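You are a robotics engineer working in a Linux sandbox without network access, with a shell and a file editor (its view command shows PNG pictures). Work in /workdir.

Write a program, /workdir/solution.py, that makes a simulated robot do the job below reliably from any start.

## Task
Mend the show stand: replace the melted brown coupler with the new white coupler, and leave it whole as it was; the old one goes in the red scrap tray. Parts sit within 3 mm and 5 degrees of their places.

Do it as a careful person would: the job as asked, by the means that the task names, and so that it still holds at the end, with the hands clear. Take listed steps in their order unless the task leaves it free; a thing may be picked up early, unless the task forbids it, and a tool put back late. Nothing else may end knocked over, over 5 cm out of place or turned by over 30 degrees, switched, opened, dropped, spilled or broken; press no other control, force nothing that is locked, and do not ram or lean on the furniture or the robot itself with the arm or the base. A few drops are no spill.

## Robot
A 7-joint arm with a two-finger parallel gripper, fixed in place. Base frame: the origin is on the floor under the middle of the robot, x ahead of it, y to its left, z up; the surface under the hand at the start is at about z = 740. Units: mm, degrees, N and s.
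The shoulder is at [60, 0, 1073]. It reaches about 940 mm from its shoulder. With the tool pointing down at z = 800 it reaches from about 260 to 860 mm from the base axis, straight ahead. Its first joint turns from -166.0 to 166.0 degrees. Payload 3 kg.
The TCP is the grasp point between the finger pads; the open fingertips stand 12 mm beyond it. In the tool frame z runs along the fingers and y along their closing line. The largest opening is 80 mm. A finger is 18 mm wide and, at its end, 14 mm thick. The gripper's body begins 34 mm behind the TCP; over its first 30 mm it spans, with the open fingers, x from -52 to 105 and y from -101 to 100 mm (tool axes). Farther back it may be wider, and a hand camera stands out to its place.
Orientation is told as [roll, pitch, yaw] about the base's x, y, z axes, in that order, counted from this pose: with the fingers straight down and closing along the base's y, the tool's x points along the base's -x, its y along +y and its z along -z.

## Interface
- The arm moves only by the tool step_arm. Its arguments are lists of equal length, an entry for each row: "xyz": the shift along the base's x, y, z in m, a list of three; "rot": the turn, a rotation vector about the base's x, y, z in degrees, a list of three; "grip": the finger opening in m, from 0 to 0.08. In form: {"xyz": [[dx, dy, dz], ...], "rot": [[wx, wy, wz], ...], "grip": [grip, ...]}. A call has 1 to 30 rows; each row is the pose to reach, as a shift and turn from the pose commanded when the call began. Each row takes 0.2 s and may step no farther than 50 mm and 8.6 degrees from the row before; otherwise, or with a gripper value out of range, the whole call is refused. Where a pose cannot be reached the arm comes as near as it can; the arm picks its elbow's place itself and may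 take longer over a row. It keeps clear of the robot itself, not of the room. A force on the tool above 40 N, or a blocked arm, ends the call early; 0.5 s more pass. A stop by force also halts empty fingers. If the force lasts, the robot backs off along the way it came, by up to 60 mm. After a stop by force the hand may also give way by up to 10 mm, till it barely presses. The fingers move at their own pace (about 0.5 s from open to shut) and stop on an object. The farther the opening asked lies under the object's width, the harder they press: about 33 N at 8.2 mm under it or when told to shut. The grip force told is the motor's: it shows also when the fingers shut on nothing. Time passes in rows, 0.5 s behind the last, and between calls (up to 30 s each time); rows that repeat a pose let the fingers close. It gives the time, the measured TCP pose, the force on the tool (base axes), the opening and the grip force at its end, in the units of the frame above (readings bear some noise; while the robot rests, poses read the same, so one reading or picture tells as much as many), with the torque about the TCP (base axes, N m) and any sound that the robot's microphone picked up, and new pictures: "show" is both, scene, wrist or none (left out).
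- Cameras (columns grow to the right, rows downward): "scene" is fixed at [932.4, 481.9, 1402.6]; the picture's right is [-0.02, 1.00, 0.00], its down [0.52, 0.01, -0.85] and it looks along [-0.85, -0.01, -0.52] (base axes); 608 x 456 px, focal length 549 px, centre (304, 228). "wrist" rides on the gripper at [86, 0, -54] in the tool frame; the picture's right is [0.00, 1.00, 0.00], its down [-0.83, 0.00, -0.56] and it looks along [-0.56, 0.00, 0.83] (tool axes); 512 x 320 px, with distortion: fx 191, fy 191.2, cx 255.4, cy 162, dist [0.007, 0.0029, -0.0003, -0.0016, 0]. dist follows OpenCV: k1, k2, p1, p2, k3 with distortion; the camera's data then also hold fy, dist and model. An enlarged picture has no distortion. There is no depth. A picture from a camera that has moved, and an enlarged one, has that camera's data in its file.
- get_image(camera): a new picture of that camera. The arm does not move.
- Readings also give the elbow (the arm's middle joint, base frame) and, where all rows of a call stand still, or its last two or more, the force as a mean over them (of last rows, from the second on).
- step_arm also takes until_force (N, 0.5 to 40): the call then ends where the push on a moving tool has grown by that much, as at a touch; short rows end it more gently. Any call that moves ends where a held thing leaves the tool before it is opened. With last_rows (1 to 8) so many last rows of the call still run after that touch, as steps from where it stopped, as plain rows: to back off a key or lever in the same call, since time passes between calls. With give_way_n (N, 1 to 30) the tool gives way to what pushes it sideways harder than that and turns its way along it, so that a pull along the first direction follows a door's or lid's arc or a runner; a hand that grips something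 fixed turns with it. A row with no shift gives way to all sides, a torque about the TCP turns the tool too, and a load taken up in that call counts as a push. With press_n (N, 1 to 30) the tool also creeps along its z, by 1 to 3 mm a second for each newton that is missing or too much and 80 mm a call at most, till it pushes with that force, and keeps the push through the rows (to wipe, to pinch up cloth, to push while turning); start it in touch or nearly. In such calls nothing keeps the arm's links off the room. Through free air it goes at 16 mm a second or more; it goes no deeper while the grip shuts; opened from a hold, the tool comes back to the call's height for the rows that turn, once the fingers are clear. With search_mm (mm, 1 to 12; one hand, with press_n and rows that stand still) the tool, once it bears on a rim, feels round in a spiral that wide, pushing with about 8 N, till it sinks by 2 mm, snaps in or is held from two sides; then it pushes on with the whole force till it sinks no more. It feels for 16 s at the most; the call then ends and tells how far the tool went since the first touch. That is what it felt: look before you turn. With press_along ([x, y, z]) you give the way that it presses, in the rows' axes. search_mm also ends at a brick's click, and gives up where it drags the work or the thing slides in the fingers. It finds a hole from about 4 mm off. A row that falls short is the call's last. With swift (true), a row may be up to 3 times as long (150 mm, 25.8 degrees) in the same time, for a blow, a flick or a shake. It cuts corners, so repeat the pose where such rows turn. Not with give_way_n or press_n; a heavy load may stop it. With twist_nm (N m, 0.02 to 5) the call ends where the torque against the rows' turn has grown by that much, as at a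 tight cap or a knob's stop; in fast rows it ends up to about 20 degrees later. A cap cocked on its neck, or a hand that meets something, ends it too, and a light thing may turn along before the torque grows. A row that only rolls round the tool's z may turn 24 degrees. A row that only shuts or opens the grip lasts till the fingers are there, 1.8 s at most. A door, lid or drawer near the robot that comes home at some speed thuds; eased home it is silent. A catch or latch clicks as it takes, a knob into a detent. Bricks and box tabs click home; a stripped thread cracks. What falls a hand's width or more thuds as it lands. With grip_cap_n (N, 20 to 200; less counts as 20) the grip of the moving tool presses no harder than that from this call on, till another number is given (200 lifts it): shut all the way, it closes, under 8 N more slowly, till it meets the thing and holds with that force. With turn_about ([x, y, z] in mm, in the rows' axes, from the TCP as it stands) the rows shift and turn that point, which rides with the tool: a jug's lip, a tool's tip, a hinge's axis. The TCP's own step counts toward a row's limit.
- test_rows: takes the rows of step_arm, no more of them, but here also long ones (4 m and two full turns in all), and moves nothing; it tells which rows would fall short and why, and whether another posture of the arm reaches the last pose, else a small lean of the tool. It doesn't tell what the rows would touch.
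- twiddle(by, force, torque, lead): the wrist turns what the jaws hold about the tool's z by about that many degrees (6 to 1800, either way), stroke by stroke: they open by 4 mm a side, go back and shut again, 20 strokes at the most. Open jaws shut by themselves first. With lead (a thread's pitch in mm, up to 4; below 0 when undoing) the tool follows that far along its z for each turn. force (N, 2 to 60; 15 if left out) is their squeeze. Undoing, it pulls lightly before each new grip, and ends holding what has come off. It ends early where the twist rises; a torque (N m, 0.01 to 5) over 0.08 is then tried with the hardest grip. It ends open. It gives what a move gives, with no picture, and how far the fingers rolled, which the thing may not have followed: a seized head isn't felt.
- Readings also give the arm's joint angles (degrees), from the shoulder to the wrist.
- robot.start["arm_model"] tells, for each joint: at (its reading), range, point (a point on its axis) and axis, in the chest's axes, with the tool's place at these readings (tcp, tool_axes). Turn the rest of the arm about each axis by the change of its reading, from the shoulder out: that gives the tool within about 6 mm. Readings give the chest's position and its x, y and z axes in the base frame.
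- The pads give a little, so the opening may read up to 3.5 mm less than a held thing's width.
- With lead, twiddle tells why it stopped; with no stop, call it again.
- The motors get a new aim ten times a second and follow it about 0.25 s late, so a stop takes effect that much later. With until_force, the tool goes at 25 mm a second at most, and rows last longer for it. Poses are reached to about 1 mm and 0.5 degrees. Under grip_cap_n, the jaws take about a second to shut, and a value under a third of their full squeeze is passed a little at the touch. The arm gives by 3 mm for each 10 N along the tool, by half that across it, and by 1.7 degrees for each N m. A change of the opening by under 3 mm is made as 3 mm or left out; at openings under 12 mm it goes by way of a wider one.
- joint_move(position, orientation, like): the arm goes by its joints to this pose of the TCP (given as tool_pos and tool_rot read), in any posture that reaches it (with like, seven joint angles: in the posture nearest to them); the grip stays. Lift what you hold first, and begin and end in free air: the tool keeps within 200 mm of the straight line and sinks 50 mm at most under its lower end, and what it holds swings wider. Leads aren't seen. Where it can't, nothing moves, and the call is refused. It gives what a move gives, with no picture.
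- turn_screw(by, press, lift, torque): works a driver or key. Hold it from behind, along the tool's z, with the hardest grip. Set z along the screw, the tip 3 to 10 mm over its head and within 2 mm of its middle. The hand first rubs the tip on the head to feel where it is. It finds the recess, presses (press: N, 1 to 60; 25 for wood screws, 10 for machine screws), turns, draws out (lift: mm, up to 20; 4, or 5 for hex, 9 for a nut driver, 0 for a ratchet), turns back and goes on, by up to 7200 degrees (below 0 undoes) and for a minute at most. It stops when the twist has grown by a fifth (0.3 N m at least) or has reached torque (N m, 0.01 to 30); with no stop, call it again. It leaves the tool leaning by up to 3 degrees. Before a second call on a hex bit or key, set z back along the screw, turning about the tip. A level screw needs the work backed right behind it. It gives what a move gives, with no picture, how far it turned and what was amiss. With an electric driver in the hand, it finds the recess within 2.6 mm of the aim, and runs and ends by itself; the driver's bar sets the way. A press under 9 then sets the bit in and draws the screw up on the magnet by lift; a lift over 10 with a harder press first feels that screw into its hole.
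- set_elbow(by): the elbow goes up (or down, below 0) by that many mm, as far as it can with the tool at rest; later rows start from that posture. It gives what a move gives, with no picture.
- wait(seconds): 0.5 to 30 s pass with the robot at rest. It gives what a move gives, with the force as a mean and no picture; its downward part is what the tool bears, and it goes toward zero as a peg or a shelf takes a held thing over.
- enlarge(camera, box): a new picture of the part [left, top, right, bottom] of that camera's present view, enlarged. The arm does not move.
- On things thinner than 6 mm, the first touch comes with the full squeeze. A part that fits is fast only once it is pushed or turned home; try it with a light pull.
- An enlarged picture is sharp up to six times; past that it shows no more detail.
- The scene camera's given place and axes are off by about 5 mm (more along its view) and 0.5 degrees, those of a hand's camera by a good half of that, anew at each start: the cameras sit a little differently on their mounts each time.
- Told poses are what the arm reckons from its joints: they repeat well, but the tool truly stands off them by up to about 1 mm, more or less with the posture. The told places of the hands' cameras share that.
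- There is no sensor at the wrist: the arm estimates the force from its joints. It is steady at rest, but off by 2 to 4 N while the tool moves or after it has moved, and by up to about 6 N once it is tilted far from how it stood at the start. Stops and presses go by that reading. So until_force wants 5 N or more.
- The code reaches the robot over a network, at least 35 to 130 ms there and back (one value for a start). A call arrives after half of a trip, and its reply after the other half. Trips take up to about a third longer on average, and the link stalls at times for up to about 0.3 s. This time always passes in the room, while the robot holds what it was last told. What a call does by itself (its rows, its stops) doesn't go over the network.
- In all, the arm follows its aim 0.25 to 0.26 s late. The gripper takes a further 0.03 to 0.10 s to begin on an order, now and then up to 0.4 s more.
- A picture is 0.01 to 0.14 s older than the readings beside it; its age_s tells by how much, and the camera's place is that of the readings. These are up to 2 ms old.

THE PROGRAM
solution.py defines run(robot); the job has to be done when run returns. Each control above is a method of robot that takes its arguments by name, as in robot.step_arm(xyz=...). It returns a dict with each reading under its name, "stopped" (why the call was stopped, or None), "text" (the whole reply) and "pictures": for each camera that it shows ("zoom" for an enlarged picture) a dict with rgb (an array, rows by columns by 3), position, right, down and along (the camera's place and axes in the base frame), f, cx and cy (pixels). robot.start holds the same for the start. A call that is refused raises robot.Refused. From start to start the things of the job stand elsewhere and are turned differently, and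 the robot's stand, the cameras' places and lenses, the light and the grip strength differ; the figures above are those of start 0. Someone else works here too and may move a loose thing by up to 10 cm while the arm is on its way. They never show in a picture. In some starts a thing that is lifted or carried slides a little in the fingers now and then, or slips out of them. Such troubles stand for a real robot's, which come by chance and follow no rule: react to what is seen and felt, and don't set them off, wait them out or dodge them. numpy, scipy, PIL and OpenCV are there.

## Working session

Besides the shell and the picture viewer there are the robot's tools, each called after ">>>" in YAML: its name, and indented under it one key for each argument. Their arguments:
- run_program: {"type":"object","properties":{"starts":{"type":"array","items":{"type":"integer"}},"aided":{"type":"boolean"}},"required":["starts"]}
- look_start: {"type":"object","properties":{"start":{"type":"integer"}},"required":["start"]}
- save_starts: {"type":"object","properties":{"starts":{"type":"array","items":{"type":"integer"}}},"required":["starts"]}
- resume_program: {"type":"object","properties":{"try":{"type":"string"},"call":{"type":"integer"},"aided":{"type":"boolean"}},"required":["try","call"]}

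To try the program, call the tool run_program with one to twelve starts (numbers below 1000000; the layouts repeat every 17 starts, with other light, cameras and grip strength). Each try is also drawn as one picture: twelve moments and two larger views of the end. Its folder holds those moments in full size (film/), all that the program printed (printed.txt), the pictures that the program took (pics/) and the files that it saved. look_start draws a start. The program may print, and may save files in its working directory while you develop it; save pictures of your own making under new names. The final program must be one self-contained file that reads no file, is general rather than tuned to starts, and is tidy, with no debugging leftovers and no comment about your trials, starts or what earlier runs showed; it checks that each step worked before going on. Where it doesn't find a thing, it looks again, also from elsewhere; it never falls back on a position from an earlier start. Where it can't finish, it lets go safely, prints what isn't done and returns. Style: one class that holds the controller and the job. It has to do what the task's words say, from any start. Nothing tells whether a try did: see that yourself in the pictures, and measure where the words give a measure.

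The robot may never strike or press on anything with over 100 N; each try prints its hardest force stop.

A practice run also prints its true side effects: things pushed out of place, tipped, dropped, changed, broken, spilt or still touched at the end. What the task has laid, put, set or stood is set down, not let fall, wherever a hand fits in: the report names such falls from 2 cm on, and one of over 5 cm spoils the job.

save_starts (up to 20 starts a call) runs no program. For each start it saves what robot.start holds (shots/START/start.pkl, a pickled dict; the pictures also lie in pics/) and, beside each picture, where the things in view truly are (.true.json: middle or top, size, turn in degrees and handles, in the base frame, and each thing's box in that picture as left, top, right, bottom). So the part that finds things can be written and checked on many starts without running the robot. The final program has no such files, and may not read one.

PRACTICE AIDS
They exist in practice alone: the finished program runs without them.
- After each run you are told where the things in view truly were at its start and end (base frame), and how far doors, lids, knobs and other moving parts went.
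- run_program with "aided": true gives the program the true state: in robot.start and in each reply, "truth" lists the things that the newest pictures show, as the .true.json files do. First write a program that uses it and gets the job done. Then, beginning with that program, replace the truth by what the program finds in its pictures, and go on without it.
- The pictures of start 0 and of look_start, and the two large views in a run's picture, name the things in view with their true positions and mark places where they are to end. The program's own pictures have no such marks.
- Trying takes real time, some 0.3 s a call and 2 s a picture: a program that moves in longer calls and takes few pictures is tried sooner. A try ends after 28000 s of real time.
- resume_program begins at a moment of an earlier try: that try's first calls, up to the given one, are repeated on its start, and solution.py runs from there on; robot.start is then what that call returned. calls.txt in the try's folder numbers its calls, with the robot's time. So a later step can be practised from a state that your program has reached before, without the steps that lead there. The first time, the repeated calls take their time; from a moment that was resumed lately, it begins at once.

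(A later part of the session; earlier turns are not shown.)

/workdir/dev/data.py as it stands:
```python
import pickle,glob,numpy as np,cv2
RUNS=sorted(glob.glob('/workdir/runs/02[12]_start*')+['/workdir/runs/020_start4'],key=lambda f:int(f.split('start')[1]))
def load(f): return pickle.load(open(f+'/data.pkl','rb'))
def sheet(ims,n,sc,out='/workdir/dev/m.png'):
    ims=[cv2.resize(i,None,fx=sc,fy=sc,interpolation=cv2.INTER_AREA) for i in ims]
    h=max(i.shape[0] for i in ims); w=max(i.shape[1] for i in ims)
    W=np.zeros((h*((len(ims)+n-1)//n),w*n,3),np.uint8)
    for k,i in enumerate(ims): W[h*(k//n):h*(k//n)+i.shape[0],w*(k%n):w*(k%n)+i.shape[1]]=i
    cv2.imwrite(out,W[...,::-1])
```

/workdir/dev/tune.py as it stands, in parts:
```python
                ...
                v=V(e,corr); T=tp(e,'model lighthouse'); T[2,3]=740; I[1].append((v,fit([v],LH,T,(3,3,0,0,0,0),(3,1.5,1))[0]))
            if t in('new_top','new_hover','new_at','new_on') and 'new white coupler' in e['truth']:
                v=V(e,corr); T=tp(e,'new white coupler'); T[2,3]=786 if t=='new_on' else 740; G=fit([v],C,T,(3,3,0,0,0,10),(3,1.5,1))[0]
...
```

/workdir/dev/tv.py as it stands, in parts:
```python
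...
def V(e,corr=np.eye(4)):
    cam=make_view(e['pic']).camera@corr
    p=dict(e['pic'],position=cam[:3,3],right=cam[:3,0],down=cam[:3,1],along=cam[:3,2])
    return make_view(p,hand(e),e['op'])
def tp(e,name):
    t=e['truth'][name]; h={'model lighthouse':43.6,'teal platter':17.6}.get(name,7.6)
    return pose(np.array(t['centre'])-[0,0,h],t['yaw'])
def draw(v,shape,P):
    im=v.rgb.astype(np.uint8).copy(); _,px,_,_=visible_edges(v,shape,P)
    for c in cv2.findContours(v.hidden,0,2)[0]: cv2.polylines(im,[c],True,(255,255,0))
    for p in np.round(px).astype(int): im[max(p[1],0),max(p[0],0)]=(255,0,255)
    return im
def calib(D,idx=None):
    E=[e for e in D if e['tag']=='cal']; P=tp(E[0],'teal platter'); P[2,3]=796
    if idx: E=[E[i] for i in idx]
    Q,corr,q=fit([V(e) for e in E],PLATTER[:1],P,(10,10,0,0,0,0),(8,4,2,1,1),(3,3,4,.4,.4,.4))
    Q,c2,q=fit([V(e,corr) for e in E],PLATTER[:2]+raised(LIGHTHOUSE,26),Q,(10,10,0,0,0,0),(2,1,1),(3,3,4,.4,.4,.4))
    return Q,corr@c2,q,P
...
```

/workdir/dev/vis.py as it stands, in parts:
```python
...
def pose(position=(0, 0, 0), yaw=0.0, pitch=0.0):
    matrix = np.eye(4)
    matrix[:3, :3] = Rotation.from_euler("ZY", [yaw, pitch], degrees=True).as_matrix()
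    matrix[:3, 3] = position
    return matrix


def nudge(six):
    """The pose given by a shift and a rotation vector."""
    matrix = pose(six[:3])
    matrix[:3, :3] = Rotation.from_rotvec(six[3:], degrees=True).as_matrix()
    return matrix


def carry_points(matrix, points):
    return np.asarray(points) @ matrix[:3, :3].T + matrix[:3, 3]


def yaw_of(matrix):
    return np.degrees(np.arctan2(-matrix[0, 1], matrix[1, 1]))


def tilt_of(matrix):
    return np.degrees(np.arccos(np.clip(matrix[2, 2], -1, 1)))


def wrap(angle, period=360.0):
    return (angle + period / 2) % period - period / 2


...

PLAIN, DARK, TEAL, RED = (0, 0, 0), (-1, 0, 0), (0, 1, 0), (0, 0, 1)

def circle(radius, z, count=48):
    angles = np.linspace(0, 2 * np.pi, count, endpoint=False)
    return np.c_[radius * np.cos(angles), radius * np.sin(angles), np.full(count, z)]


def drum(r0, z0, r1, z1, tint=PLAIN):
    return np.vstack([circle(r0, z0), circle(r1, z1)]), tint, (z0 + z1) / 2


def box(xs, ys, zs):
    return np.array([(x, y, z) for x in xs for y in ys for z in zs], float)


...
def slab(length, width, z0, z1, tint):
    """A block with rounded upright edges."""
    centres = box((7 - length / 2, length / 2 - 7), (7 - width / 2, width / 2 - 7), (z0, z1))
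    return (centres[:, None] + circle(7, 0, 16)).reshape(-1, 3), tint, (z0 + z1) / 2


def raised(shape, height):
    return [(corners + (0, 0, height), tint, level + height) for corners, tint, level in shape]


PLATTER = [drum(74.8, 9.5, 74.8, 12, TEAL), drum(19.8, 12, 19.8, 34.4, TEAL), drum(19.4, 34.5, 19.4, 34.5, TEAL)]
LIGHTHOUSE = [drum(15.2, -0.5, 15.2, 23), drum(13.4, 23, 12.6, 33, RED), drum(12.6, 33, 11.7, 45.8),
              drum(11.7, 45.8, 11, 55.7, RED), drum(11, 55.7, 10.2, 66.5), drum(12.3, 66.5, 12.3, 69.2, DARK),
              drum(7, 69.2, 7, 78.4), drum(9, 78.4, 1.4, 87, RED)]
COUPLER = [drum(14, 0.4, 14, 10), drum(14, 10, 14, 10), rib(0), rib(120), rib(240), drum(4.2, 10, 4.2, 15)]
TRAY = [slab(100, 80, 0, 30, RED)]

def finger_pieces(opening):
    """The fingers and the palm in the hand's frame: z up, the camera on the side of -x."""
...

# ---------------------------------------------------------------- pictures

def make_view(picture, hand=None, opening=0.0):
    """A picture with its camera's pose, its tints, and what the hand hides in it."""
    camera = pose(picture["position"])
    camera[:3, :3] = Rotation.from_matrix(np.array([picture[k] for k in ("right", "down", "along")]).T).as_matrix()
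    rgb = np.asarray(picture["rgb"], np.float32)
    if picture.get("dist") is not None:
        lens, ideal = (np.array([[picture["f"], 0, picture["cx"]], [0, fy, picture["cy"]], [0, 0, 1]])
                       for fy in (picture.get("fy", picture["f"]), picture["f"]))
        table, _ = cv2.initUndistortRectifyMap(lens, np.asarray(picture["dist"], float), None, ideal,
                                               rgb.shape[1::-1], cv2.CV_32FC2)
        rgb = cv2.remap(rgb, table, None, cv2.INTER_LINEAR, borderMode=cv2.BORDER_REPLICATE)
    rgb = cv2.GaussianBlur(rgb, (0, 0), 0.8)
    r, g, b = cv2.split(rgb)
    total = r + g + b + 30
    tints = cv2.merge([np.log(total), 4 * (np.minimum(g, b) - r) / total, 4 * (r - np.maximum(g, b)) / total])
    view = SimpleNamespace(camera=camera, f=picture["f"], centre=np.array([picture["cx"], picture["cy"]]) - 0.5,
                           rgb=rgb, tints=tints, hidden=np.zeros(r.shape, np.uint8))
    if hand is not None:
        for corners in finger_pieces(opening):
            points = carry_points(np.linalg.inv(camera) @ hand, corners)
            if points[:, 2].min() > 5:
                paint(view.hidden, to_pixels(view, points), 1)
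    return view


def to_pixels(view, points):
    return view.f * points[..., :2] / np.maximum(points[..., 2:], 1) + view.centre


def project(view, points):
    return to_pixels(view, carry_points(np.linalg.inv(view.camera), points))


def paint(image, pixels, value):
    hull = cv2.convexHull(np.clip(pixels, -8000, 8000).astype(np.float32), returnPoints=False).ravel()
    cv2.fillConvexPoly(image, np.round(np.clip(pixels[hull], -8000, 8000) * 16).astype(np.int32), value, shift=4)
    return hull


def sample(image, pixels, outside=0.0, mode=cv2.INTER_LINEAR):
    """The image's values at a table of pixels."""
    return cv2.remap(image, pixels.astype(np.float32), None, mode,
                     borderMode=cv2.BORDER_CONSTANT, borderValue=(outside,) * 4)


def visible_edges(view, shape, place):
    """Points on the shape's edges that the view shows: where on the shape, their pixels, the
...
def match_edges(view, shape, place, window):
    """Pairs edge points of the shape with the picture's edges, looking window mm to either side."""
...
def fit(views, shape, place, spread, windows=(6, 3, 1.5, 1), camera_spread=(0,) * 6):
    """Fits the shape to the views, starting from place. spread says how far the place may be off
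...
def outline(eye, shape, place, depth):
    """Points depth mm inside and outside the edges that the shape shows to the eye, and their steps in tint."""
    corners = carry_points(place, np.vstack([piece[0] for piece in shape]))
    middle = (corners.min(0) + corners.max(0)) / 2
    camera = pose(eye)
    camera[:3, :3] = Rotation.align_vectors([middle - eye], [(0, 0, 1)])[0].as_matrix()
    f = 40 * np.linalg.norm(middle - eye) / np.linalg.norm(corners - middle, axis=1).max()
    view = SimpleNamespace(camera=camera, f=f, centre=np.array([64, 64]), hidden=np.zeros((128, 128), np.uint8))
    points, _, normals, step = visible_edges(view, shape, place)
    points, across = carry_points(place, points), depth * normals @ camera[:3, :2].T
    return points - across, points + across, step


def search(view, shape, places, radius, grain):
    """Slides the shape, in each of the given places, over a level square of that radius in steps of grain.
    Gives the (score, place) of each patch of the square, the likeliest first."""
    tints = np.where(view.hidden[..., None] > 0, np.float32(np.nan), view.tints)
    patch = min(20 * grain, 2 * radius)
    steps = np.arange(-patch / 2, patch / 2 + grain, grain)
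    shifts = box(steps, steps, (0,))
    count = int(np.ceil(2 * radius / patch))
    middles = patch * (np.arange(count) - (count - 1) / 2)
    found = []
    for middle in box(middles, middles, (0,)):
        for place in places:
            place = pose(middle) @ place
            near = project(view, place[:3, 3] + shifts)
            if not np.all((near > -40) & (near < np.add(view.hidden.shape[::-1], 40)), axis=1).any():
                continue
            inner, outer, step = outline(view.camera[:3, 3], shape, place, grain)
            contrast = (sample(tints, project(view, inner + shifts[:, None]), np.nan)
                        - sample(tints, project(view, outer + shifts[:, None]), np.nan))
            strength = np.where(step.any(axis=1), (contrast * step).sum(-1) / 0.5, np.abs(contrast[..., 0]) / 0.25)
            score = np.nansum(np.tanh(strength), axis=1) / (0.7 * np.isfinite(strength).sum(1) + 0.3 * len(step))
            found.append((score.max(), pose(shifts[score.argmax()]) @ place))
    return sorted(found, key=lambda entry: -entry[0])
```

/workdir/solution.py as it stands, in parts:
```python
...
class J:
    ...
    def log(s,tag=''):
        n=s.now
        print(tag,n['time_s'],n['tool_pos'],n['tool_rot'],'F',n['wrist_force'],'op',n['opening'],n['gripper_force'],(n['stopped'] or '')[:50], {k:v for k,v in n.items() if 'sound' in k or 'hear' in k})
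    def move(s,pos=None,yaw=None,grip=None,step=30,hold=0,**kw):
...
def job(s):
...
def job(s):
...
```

```bash
cd /workdir/dev; cat > t4.py <<'E'
from tv import *
import json,time
def distinct(c,n,d=20):
    out=[]
    for s,p in c:
        if all(np.linalg.norm(p[:2,3]-o[:2,3])>d for _,o in out): out.append((s,p))
        if len(out)==n: break
    return out
for f in RUNS:
    d=load(f); D=d['data']; Q,corr,q,P0=calib(D); e=D[0]; v=V(e,corr); T={t['name']:t for t in d['start']['truth']}
    t=time.time(); c=distinct(search(v,COUPLER[:1],[pose((*Q[:2,3],740))],360,3),3); 
    r=[(round(float(s),2),int(np.linalg.norm(p[:2,3]-T['new white coupler']['centre'][:2]))) for s,p in c]; t1=time.time()-t
    t=time.time(); c=distinct(search(v,TRAY,[pose((*Q[:2,3],740),y) for y in range(0,180,20)],360,7),2,60); r2=[]
    for s,p in c:
        G,_,q=fit([v],TRAY,p,(10,10,0,0,0,15),(10,5,3,2)); r2.append((round(float(s),2),round(float(q),2),round(float(np.linalg.norm(G[:2,3]-T['scrap tray']['top'][:2])),1),round(wrap(yaw_of(G)-T['scrap tray']['yaw'],180))))
    t2=time.time()-t
    c=distinct(search(v,LIGHTHOUSE,[pose((*Q[:2,3],822))],200,2.5),2); r3=[(round(float(s),2),int(np.linalg.norm(p[:2,3]-Q[:2,3]))) for s,p in c]
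    print(f[-7:],r,round(t1,1),r2,round(t2,1),r3)
E
python3 t4.py
```

```text
_start0 [(0.89, 4), (0.81, 174), (0.77, 427)] 0.5 [(0.86, 0.42, 1.3, 0), (0.32, 0.1, 225.9, 78)] 1.0 [(0.68, 0), (0.26, 179)]
_start1 [(0.94, 2), (0.71, 176), (0.7, 176)] 0.5 [(0.81, 0.3, 1.5, 0), (0.34, 0.1, 214.1, -75)] 1.1 [(0.75, 0), (0.24, 130)]
_start2 [(0.95, 1), (0.74, 168), (0.68, 287)] 0.5 [(0.69, 0.25, 4.2, -1), (0.39, 0.15, 58.3, -83)] 1.0 [(0.78, 0), (0.26, 118)]
_start3 [(0.72, 196), (0.71, 244), (0.68, 484)] 0.4 [(0.98, 0.45, 3.2, 1), (0.33, 0.2, 341.2, -77)] 1.0 [(0.7, 0), (0.29, 235)]
_start4 [(0.94, 2), (0.79, 251), (0.77, 393)] 0.4 [(0.89, 0.4, 1.9, 0), (0.32, 0.1, 310.4, -71)] 1.0 [(0.7, 0), (0.26, 199)]
_start5 [(0.94, 1), (0.75, 206), (0.7, 237)] 0.5 [(0.9, 0.42, 4.0, -1), (0.3, 0.2, 287.2, 35)] 1.1 [(0.68, 0), (0.24, 233)]
_start6 [(0.88, 1), (0.75, 215), (0.74, 160)] 0.5 [(0.94, 0.53, 0.5, 4), (0.29, 0.28, 314.2, -27)] 1.0 [(0.76, 0), (0.29, 194)]
_start7 [(0.91, 0), (0.73, 288), (0.71, 284)] 0.5 [(0.84, 0.45, 3.7, 0), (0.29, 0.1, 221.7, -4)] 1.2 [(0.72, 0), (0.26, 119)]
_start8 [(0.95, 2), (0.8, 322), (0.77, 157)] 0.5 [(0.91, 0.47, 2.3, 1), (0.3, 0.1, 330.2, -83)] 1.1 [(0.81, 0), (0.28, 205)]
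_start9 [(0.92, 1), (0.81, 475), (0.72, 151)] 0.5 [(0.95, 0.45, 2.3, 4), (0.33, 0.17, 306.7, -69)] 1.1 [(0.71, 0), (0.27, 223)]
start10 [(0.84, 2), (0.8, 400), (0.77, 608)] 0.5 [(0.9, 0.55, 1.4, -4), (0.34, 0.12, 332.7, -5)] 1.1 [(0.68, 0), (0.27, 185)]
start11 [(0.9, 2), (0.72, 209), (0.7, 286)] 0.5 [(0.61, 0.12, 4.4, 1), (0.34, 0.07, 246.5, 84)] 1.1 [(0.73, 0), (0.4, 163)]
start12 [(0.95, 0), (0.74, 194), (0.73, 263)] 0.5 [(0.86, 0.38, 2.9, 0), (0.3, 0.1, 282.6, 60)] 1.1 [(0.75, 0), (0.28, 147)]
start13 [(0.95, 0), (0.79, 208), (0.7, 120)] 0.4 [(0.92, 0.38, 4.9, 1), (0.43, 0.1, 309.8, 45)] 1.0 [(0.76, 0), (0.27, 171)]
start14 [(0.9, 3), (0.79, 236), (0.76, 206)] 0.5 [(0.97, 0.57, 0.8, 5), (0.35, 0.38, 81.6, 1)] 1.0 [(0.71, 0), (0.3, 224)]
start15 [(0.9, 0), (0.84, 187), (0.8, 393)] 0.5 [(0.85, 0.42, 4.3, 0), (0.39, 0.23, 177.0, -17)] 1.0 [(0.63, 0), (0.24, 97)]
start16 [(0.95, 2), (0.8, 301), (0.76, 492)] 0.5 [(0.82, 0.45, 4.0, 0), (0.27, 0.12, 153.7, 61)] 1.1 [(0.76, 0), (0.26, 127)]
start23 [(0.81, 215), (0.78, 2), (0.74, 144)] 0.4 [(0.94, 0.57, 2.5, 0), (0.29, 0.25, 317.9, -26)] 1.0 [(0.76, 0), (0.28, 129)]
tart100 [(0.91, 1), (0.82, 396), (0.82, 188)] 0.5 [(0.87, 0.4, 3.8, 0), (0.37, 0.15, 65.4, -81)] 1.0 [(0.64, 0), (0.23, 167)]
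```

```bash
cd /workdir/dev; cat > t5.py <<'E'
from tv import *
I=[]
for f in RUNS:
    D=load(f)['data']; Q,corr,q,P0=calib(D)
    for e in D:
        if e['tag'] in('old_left','survey','tray') and 'scrap tray' in e['truth']:
            t=e['truth']['scrap tray']; I.append((V(e,corr),pose([*t['top'][:2],740],t['yaw']),e['tag']))
def slab2(l,w,l2,w2,h,c):
    f=lambda l,w,z:(box((c-l/2,l/2-c),(c-w/2,w/2-c),(z,))[:,None]+circle(c,0,16)).reshape(-1,3)
    return [(np.vstack([f(l,w,0),f(l2,w2,h)]),RED,h/2)]
p=[100,80,100,80,30,7]
for W in (4,2.5,1.5):
    def cost():
        s=slab2(*p); t=0
        for v,P,_ in I:
            m=match_edges(v,s,P,W)
            if m.count: t+=np.sum(np.exp(-.5*(m.offsets/max(W/2.5*m.scale,.8))**2))/m.count
        return -t/len(I)
    best=cost()
    for r in range(2):
      for k in range(6):
        for st in (W/3,-W/3):
            while True:
                p[k]+=st; c=cost()
                if c<best-1e-4: best=c
                else: p[k]-=st; break
    print(np.round(p,1),best)
sheet([draw(v,slab2(*p),P) for v,P,t in I if t!='survey'][:9],3,1)
E
python3 t5.py
```

```text
[97.3 77.3 98.7 78.7 30.   4.3] -0.7481005977078926
[96.5 77.3 98.7 78.7 30.   3.5] -0.6591440557524483
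[96.5 77.3 98.7 78.2 30.   3. ] -0.5358971325027989
```

View /workdir/dev/m.png

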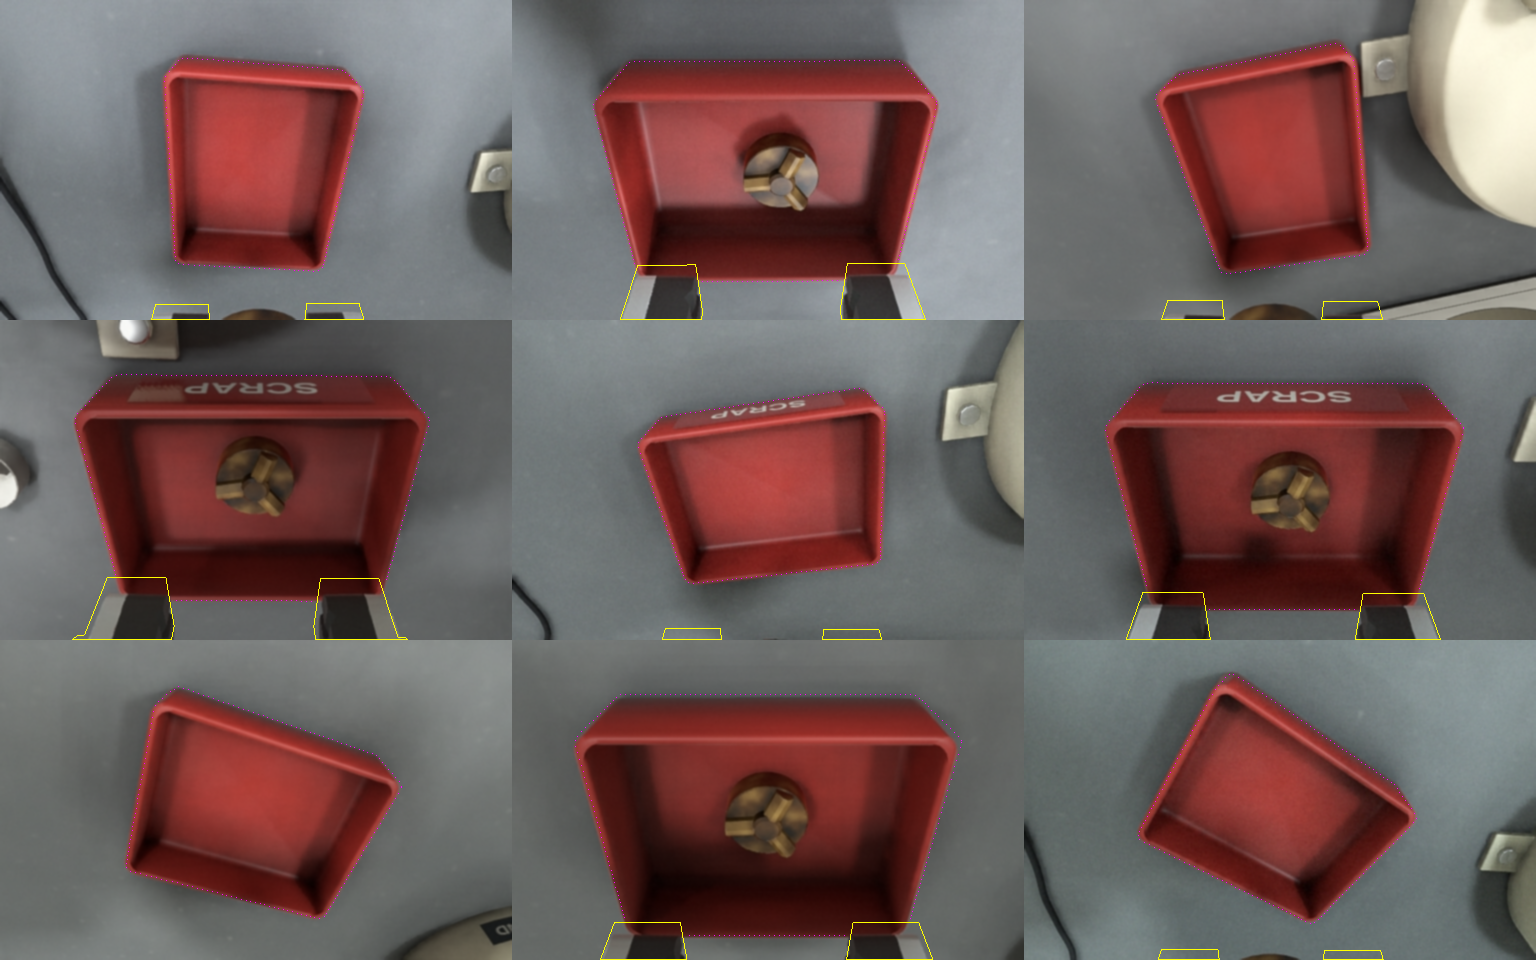

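```bash
cd /workdir/dev; python3 - <<'E'
s=open('vis.py').read()
s=s.replace("box((7 - length / 2, length / 2 - 7), (7 - width / 2, width / 2 - 7), (z0, z1))","box((4 - length / 2, length / 2 - 4), (4 - width / 2, width / 2 - 4), (z0, z1))").replace("circle(7, 0, 16)","circle(4, 0, 16)").replace("slab(100, 80, 0, 30, RED)","slab(98, 78, 0, 30, RED)")
s=s.replace("PLAIN, DARK, TEAL, RED = (0, 0, 0), (-1, 0, 0),","PLAIN, LIGHT, DARK, TEAL, RED = (0, 0, 0), (1, 0, 0), (-1, 0, 0),")
s+='''

def bare_mat(view, cells, centre):
    """Which of the table's cells the view shows as the even, unbroken mat round the centre."""
    pixels = project(view, cells)
    seen = sample(cv2.dilate(view.hidden, np.ones((7, 7), np.uint8)), pixels, 1, cv2.INTER_NEAREST) == 0
    tints = sample(cv2.GaussianBlur(view.tints, (0, 0), 0.7), pixels)
    ring = seen & (np.abs(np.linalg.norm(cells[..., :2] - centre, axis=-1) - 160) < 50)
    off = tints - np.median(tints[ring], axis=0)
    ripple = cv2.morphologyEx(tints, cv2.MORPH_GRADIENT, np.ones((3, 3), np.uint8)).max(axis=-1)
    even = (seen & (ripple < 0.08 + 2 * np.median(ripple[ring])) & (np.abs(off[..., 1:]).max(axis=-1) < 0.13)
            & (off[..., 0] > -1) & (off[..., 0] < 0.45))
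    labels, _ = ndimage.label(ndimage.binary_opening(even))
    sizes = np.bincount(labels[ring])
    sizes[0] = 0
    return np.isin(labels, np.flatnonzero(sizes > 0.02 * ring.sum())), seen
'''
open('vis.py','w').write(s)
E
cat > t6.py <<'E'
from tv import *
ims=[]
for f in RUNS:
    d=load(f); D=d['data']; Q,corr,q,P0=calib(D); e=D[0]; v=V(e,corr)
    s=np.arange(-420,421,5.); cells=box(s,s,(740,)).reshape(len(s),len(s),3)+[*Q[:2,3],0]
    m,seen=bare_mat(v,cells,Q[:2,3]); im=sample(v.rgb,project(v,cells)); im[m]=im[m]*.6+[0,100,0]; im[~seen]*=.4
    ims.append(cv2.resize(im.astype(np.uint8),None,fx=2,fy=2,interpolation=0))
sheet(ims,5,1)
E
python3 t6.py
```

```text
(no output)
```

View /workdir/dev/m.png

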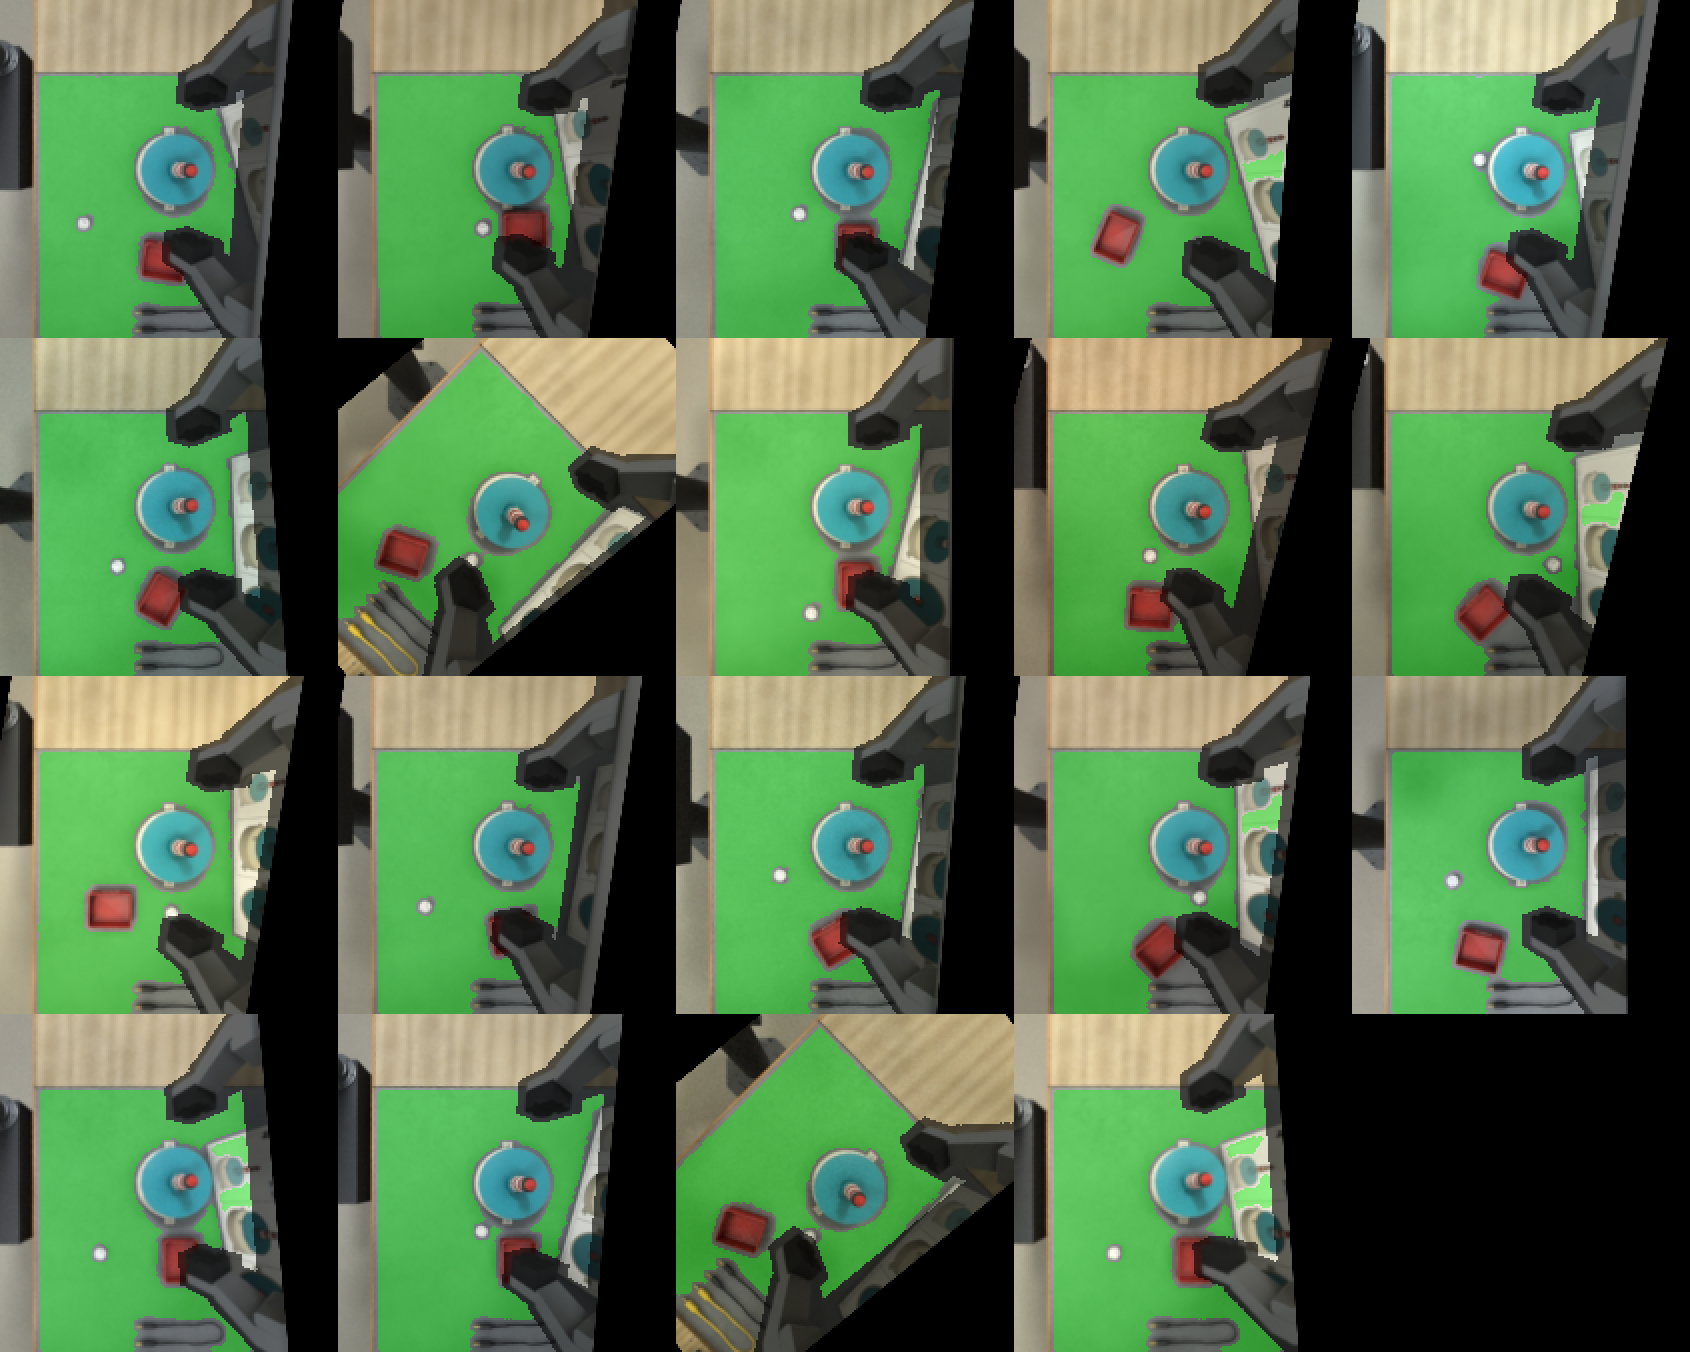

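```bash
cd /workdir/dev; python3 - <<'E'
s=open('vis.py').read()
s=s.replace('''    sizes = np.bincount(labels[ring])
    sizes[0] = 0
    return np.isin(labels, np.flatnonzero(sizes > 0.02 * ring.sum())), seen
''','''    return labels == 1 + np.bincount(labels[ring], minlength=2)[1:].argmax()
''')
open('vis.py','w').write(s)
E
cat > t7.py <<'E'
from tv import *
import json
A=[]
for k in list(range(17))+list(range(100,140)):
    st=pickle.load(open(f'../shots/{k}/start.pkl','rb')); A.append(st['chest position']+st['tool_pos']+st['tool_rot']+[json.load(open(f'../shots/{k}/pics/000_scene.true.json'))['things'][0].get('foot_top_z',[740])[0]])
A=np.array(A); print(A.min(0),A.max(0),sep='\n'); print(st['arm_model']); print(set(A[:,-1]))
rng=np.random.default_rng(0); W={'ol':[],'ne':[]}; F={'c':[],'l':[],'p':[],'y':[]}
for f in RUNS:
    D=load(f)['data']; Q,corr,q,P0=calib(D)
    for e in D:
        t=e['tag'][:2]; n={'ol':'melted brown coupler','ne':'new white coupler'}.get(t)
        if e['pt'] is None: continue
        v=V(e,corr)
        if n in e['truth']:
            P=tp(e,n); m=np.zeros_like(v.hidden); paint(m,project(v,carry_points(P,COUPLER[0][0])),1); m=(m>0)&(v.hidden==0)
            if m.sum()>50: W[t].append(np.mean(v.tints[m][:,1]<-.55))
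            F['y'].append(fit([v],COUPLER,P@pose(yaw=rng.uniform(30,90)),(5,5,3,3,3,10),(3,1.5,1))[2])
        elif rng.random()<.3:
            px=rng.uniform((100,80),(400,240)); ray=v.camera[:3,:3]@np.r_[(px-v.centre)/v.f,1]; p=v.camera[:3,3]+ray*(750-v.camera[2,3])/ray[2]
            for key,s,g,hz in(('c',COUPLER,1.5,10),('l',LIGHTHOUSE,2,40)):
                if key=='l' and t in('lh','ca','en'): continue
                c=search(v,s,[pose(p-[0,0,hz],y) for y in (range(0,120,15) if key=='c' else [0])],15,g)
                if c: F[key].append(fit([v],s,c[0][1],(5,5,3,3,3,10),(3,1.5,1))[2])
for k,a in {**W,**F}.items():
    if a: print(k,len(a),np.percentile(a,[0,2,10,50,90,98,100]).round(2))
E
python3 t7.py
```

```text
[-3.0000e-01 -2.0000e-01  1.0728e+03 -2.1270e+02  6.7600e+01  1.0851e+03
 -1.0000e-01 -2.0000e-01 -3.0000e-01  7.4000e+02]
[3.0000e-01 3.0000e-01 1.0732e+03 5.3320e+02 5.3470e+02 1.1941e+03
 2.0000e-01 1.0000e-01 2.0000e-01 7.4000e+02]
{'at': [55.73, -39.84, 56.7, 133.74, 33.92, 73.92, 94.59], 'range': [[-164.0, 164.0], [-99.0, 99.0], [-164.0, 164.0], [6.0, 174.0], [-164.0, 164.0], [-33.0, 179.0], [-209.0, 119.0]], 'point': [[60.0, 0.0, 0.0], [60.0, 0.0, 0.0], [-54.0, -167.3, 242.6], [-91.4, -99.7, 271.7], [-168.7, 283.2, 231.2], [-168.7, 283.2, 231.2], [-176.0, 371.0, 124.3]], 'axis': [[0.0, 0.0, 1.0], [-0.8264, 0.5631, 0.0], [-0.3607, -0.5294, 0.7679], [-0.8151, -0.2212, -0.5354], [-0.0781, 0.9578, -0.2767], [-0.9967, -0.081, 0.0011], [-0.0011, 0.0002, -1.0]], 'slides': [False, False, False, False, False, False, False], 'tcp': [-176.1, 371.0, 24.3], 'tool_axes': [[-1.0, -0.0009, 0.0011], [-0.0009, 1.0, 0.0002], [-0.0011, 0.0002, -1.0]]}
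{np.float64(740.0)}
ol 108 [0.44 0.47 0.55 0.71 0.89 0.98 0.99]
ne 110 [0. 0. 0. 0. 0. 0. 0.]
c 138 [0.   0.   0.04 0.18 0.36 0.44 0.54]
l 54 [0.   0.   0.   0.07 0.15 0.18 0.19]
y 219 [0.   0.39 0.42 0.49 0.54 0.63 0.68]
```

```bash
cd /workdir/dev; cat > t8.py <<'E'
from tv import *
rng=np.random.default_rng(0); R=[]; T=[]
for f in RUNS:
    D=load(f)['data']; Q,corr,q,P0=calib(D)
    for e in D:
        t=e['tag']
        if e['pt'] is None: continue
        v=V(e,corr)
        n={'ol':'melted brown coupler','ne':'new white coupler'}.get(t[:2])
        if n in e['truth']:
            G,_,q=fit([v],COUPLER,tp(e,n),(5,5,3,3,3,10),(3,1.5,1)); T.append((q,t,v,G))
        if t in('new_top','new_hover','lh_left','pl_left','lh2_at','old_left','new_on'):
            for k in range(2):
                px=rng.uniform((60,80),(450,240)); ray=v.camera[:3,:3]@np.r_[(px-v.centre)/v.f,1]; p=v.camera[:3,3]+ray*(750-v.camera[2,3])/ray[2]
                if n in e['truth'] and np.linalg.norm(project(v,np.array(e['truth'][n]['centre']))-px)<130: continue
                c=search(v,COUPLER,[pose(p-[0,0,10],y) for y in range(0,120,15)],5,1.5)
                if c: G,_,q=fit([v],COUPLER,c[0][1],(5,5,3,3,3,10),(3,1.5,1)); R.append((q,t,v,G))
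R.sort(key=lambda r:-r[0]); T.sort(key=lambda r:r[0]); print(np.percentile([r[0] for r in R],[50,90,98,100]),np.percentile([r[0] for r in T],[0,1,5,20,50]))
ims=[]
for q,t,v,G in R[:6]+T[:6]:
    im=draw(v,COUPLER,G); cv2.putText(im,f'{t} {q:.2f}',(5,15),0,.55,(255,255,0),2); ims.append(im)
sheet(ims,3,1)
E
python3 t8.py
```

```text
[0.09122919 0.25039683 0.36972222 0.46875   ] [0.         0.52382609 0.58830525 0.65625    0.70918367]
```

View /workdir/dev/m.png

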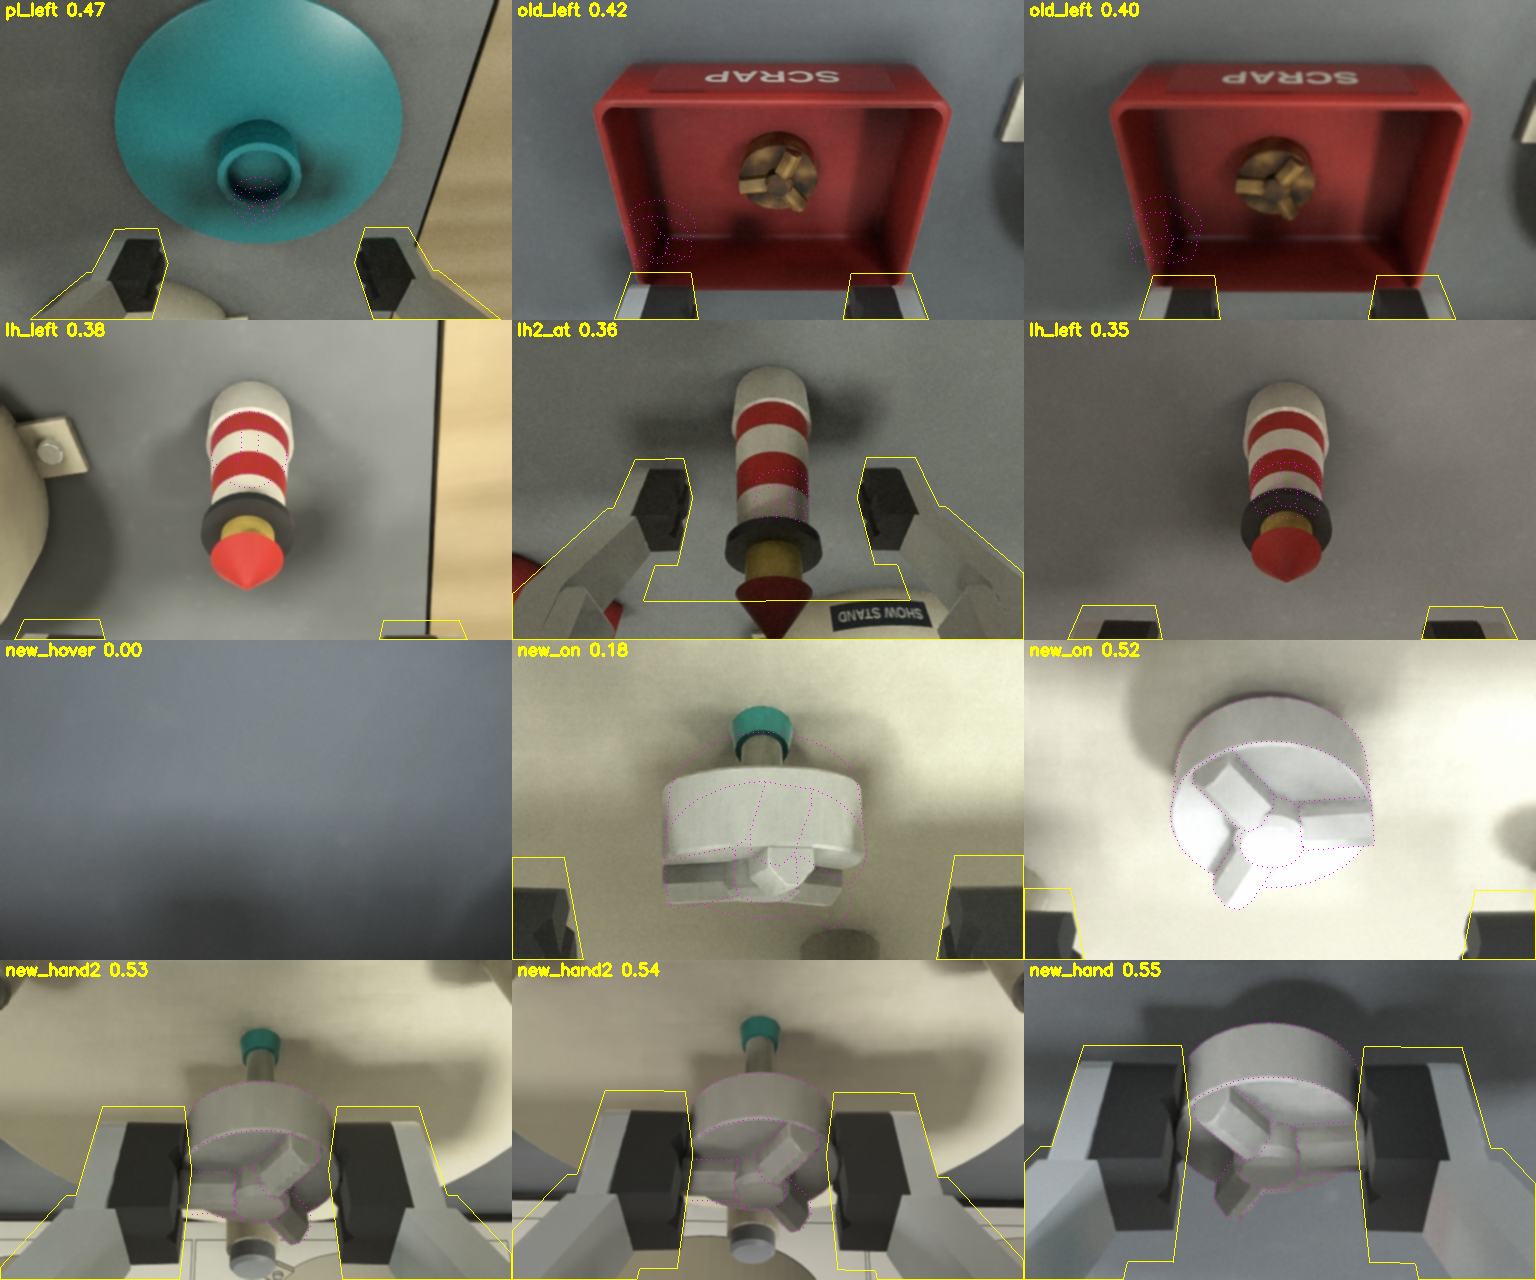

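```bash
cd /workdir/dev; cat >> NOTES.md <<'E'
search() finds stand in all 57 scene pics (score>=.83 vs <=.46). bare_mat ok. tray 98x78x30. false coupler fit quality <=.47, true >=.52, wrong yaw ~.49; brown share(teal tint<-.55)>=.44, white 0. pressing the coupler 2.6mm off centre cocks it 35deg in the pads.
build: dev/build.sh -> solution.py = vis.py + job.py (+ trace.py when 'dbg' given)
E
python3 - <<'E'
s=open('vis.py').read()
s=s.replace('''def wrap(angle''','''def levelled(matrix, limit=4):
    """The pose set upright, if it leans by less than the limit."""
    return pose(matrix[:3, 3], yaw_of(matrix)) if tilt_of(matrix) < limit else matrix


def apart(a, b):
    """The level distance between two poses."""
    return np.linalg.norm(a[:2, 3] - b[:2, 3])


def wrap(angle''')
s=s.replace('''PLATTER = [drum(74.8, 9.5, 74.8, 12, TEAL), drum(19.8, 12, 19.8, 34.4, TEAL), drum(19.4, 34.5, 19.4, 34.5, TEAL)]
''','''PLATTER = [drum(74.8, 9.5, 74.8, 12, TEAL), drum(19.8, 12, 19.8, 34.4, TEAL), drum(19.4, 34.5, 19.4, 34.5, TEAL),
           drum(20, 0, 20, 9.5, TEAL)]
''')
s=s.replace('''TRAY = [slab(98, 78, 0, 30, RED)]
''','''TRAY = [slab(98, 78, 0, 30, RED)]
TRAY_WALLS = [slab(100, 80, 0, 4, RED)] + [(box(xs, ys, (0, 30)), RED, 15) for xs, ys in (
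    ((-50, -47), (-40, 40)), ((47, 50), (-40, 40)), ((-50, 50), (-40, -37)), ((-50, 50), (37, 40)))]
BASE = [drum(85, 0, 85, 39), drum(106, 0, 106, 1)]
DISPLAY = PLATTER[:2] + raised(LIGHTHOUSE, 26)
''')
s=s.replace('''# ---------------------------------------------------------------- pictures
''','''def block(xs, ys, zs, spacing=8):
    """Points that fill a box."""
    return box(*(np.linspace(*ends, 2 + int(abs(ends[1] - ends[0]) / spacing)) for ends in (xs, ys, zs)))


def filled(pieces):
    """Points on and within convex pieces."""
    return np.vstack([corners + share * (corners.mean(0) - corners) * (1, 1, 0)
                      for corners in pieces for share in np.linspace(0, 0.9, 7)])


def hand_points(opening):
    """Points that fill the fingers, the gripper's body, its camera and the wrist."""
    pieces = [block((-45, 45), (-101, 101), (34, 100)), block((-105, 52), (-26, 26), (34, 90)),
              block((-60, 60), (-60, 60), (100, 160), 15), block((-105, 105), (-105, 105), (160, 260), 20)]
    for side in (-1, 1):
        for z in range(-12, 35, 4):
            inner, outer = np.interp(z, (9, 10, 34), (0, 6, 8)), np.interp(z, (4, 34), (14, 32))
            pieces.append(block((-9, 9), (side * (opening / 2 + inner), side * (opening / 2 + outer)), (z, z), 5))
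    return np.vstack(pieces)


# ---------------------------------------------------------------- pictures
''')
s=s.replace('''def make_view(picture, hand=None, opening=0.0):
    """A picture with its camera's pose, its tints, and what the hand hides in it."""
    camera = pose(picture["position"])
    camera[:3, :3] = Rotation.from_matrix(np.array([picture[k] for k in ("right", "down", "along")]).T).as_matrix()
''','''def camera_of(picture):
    camera = pose(picture["position"])
    camera[:3, :3] = Rotation.from_matrix(np.array([picture[k] for k in ("right", "down", "along")]).T).as_matrix()
    return camera


def make_view(picture, correction=np.eye(4), blockers=()):
    """A picture without distortion, with its camera's pose, its tints, and what the blockers hide in it."""
''')
s=s.replace('''    view = SimpleNamespace(camera=camera, f=picture["f"], centre=np.array([picture["cx"], picture["cy"]]) - 0.5,
                           rgb=rgb, tints=tints, hidden=np.zeros(r.shape, np.uint8))
    if hand is not None:
        for corners in finger_pieces(opening):
            points = carry_points(np.linalg.inv(camera) @ hand, corners)
            if points[:, 2].min() > 5:
                paint(view.hidden, to_pixels(view, points), 1)
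    return view
''','''    view = SimpleNamespace(camera=camera_of(picture) @ correction, f=picture["f"], rgb=rgb, tints=tints,
                           centre=np.array([picture["cx"], picture["cy"]]) - 0.5)
    view.hidden = silhouette(view, blockers)
    return view


def silhouette(view, pieces):
    """The pixels that convex pieces, given by their corners, cover."""
    mask = np.zeros(view.tints.shape[:2], np.uint8)
    for corners in pieces:
        points = carry_points(np.linalg.inv(view.camera), corners)
        if points[:, 2].min() > 5:
            paint(mask, to_pixels(view, points), 1)
    return mask
''')
s=s.replace('''def block(xs''','''def placed(shape, place):
    """The corners of the shape's pieces when it stands at the place."""
    return [carry_points(place, piece[0]) for piece in shape]


def block(xs''')
s=s.replace("corners = carry_points(place, np.vstack([piece[0] for piece in shape]))","corners = np.vstack(placed(shape, place))")
s=s.replace('''    return sorted(found, key=lambda entry: -entry[0])
''','''    best = []
    for _, place in sorted(found, key=lambda entry: -entry[0]):
        if all(apart(place, other) > 4 * grain or not np.allclose(place[2], other[2]) for other in best):
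            best.append(place)
        if len(best) == 5:
            break
    return best
''').replace("Gives the (score, place) of each patch of the square, the likeliest first.","Gives the few places where it matches the view best, the likeliest first.")
open('vis.py','w').write(s)
s=open('tv.py').read()
a=s.index('def V(');b=s.index('def tp')
s=s[:a]+'''def V(e,corr=np.eye(4)): return make_view(e['pic'],corr,[carry_points(hand(e),c) for c in finger_pieces(e['op'])])
'''+s[b:]
open('tv.py','w').write(s)
E
cat > job.py <<'E'


# ---------------------------------------------------------------- the job

TABLE = 740.0
BASE_TOP, POST_TOP = TABLE + 39, TABLE + 63
SHOULDER = np.array([60.0, 0.0])
CELL, CELLS = 5.0, 181
DOWN = (0, 0, -1)


def describe(name, shape, outlines, grain, **facts):
    """A thing of the job. outlines and grain serve to spot it from afar; period is the turn that leaves
    it the same; grip, width and gape say how high and how wide the fingers take it; seat is its height on
    the stand; hue is the range of the teal tint that a given share of it has to show."""
    usual = dict(solid=shape, period=120, ribbed=False, hue=(-9, 9, 0), place=None, seen=False)
    return SimpleNamespace(name=name, shape=shape, outlines=outlines, grain=grain, **{**usual, **facts})


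class StandMender:
    """Moves the arm, keeps track of the things on the bench, and does the job.

    InterruptedError ends a step that is worth another try; RuntimeError ends the job.
    """

    def __init__(self, robot):
        self.robot = robot
        self.reading = robot.start
        self.aim = self.hand()
        self.grip = self.reading["opening"]
        self.lens = robot.start["pictures"]["wrist"]
        self.mount = np.linalg.inv(self.hand()) @ camera_of(self.lens)
        self.correction = np.eye(4)
        self.held = self.in_hand = None
        self.stand = self.cells = self.mat = self.ground = None
        self.heading = self.rib_yaw = 0.0
        light_disc = [drum(14, 0, 14, 11, LIGHT)]
        self.lighthouse = describe("lighthouse", LIGHTHOUSE, [LIGHTHOUSE], 2.5, period=15,
                                   grip=58, width=21, gape=55, seat=TABLE + 82)
        self.platter = describe("platter", PLATTER, [PLATTER[:1]], 8,
                                grip=26, width=40, gape=70, seat=TABLE + 56)
        self.old = describe("old coupler", COUPLER, [COUPLER[:1]], 3, ribbed=True, hue=(-1.7, -0.55, 0.25),
                            grip=7, width=27, gape=45, seat=TABLE + 46)
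        self.new = describe("new coupler", COUPLER, [light_disc, COUPLER[:1]], 3, ribbed=True,
                            hue=(-0.55, 0.55, 0.85), grip=13.7, width=27, gape=45, seat=TABLE + 46)
        self.tray = describe("scrap tray", TRAY, [TRAY], 7, period=180, ribbed=True, solid=TRAY_WALLS)
        self.things = [self.lighthouse, self.platter, self.old, self.new, self.tray]

    # ------------------------------------------------------------ moving

    def hand(self):
        hand = pose(self.reading["tool_pos"])
        hand[:3, :3] = Rotation.from_euler("xyz", self.reading["tool_rot"], degrees=True).as_matrix()
        return hand

    def rows(self, path):
        turns = [Rotation.from_matrix(p[:3, :3] @ self.aim[:3, :3].T).as_rotvec(degrees=True) for p in path]
        return dict(xyz=[((p[:3, 3] - self.aim[:3, 3]) / 1000).tolist() for p in path],
                    rot=[turn.tolist() for turn in turns], grip=[self.grip / 1000] * len(path))

    def between(self, start, end, step):
        """Evenly spaced poses after start, up to end. The wrist turns by way of its middle position."""
        yaws = np.array([self.heading + wrap(yaw_of(p) - self.heading) for p in (start, end)])
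        leans = np.array([Rotation.from_matrix((pose(yaw=-yaw) @ p)[:3, :3]).as_rotvec(degrees=True)
                          for yaw, p in zip(yaws, (start, end))])
        places = np.array([start[:3, 3], end[:3, 3]])
        turn = abs(yaws[1] - yaws[0]) + np.linalg.norm(leans[1] - leans[0])
        count = int(max(1, np.ceil(np.linalg.norm(places[1] - places[0]) / step), np.ceil(turn / min(step / 2, 7))))
        shares = [np.array([1 - k / count, k / count]) for k in range(1, count + 1)]
        return [pose(s @ places, s @ yaws) @ nudge(np.r_[0, 0, 0, s @ leans]) for s in shares]

    def follow(self, path, **options):
        """Moves through the poses, one a row. Tells whether a touch that was asked for ended the move."""
        for first in range(0, len(path), 24):
            piece = path[first:first + 24]
            self.reading = self.robot.step_arm(**self.rows(piece), **options)
            stopped = self.reading["stopped"]
            short = "out of reach" in self.reading["text"]
            hand = self.hand()
            if stopped or short or "press_n" in options:
                self.aim = hand
            else:
                self.aim = piece[-1].copy()
                self.aim[:3, 3] += 0.4 * (hand[:3, 3] - self.aim[:3, 3])
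            if self.held and self.reading["opening"] < self.held.width / 2:
                self.lose()
            if stopped and "until_force" in options:
                return True
            if short or (stopped and "press_n" not in options):
                raise InterruptedError(stopped or "a pose was out of reach")
        return False

    def go(self, goal, step=20, **options):
        """Moves straight to the goal and comes to rest there."""
        return self.follow(self.between(self.aim, goal, step) + [goal] * 2, **options)

    def rise(self, height, step=20):
        self.go(pose((0, 0, height)) @ self.aim, step)

    def set_grip(self, opening):
        self.grip = opening
        self.follow([self.aim])

    def press(self, force, rows, **options):
        self.follow([self.aim] * rows, press_n=force, press_along=list(DOWN), **options)

    def reachable(self, goal):
        path = self.between(self.aim, goal, 40)
        return "would fall short" not in self.robot.test_rows(**self.rows(path[::-1][::1 + len(path) // 20][::-1]))

    def travel(self, goal):
        """Goes to the goal over whatever lies between; with a load, slowly and no higher than need be."""
        step, margin, gap = (12, 10, 20 if self.held is self.platter else 12) if self.held else (35, 25, 25)
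        path = [self.aim] + self.between(self.aim, goal, step)
        heights = self.heights(margin, self.held)
        body = self.body(self.grip if self.held is None else self.held.width, self.held)
        need = np.array([self.lowest(p, body, heights) + gap for p in path])
        need = np.maximum(ndimage.maximum_filter1d(need, 3), 0 if self.held else TABLE + 125)
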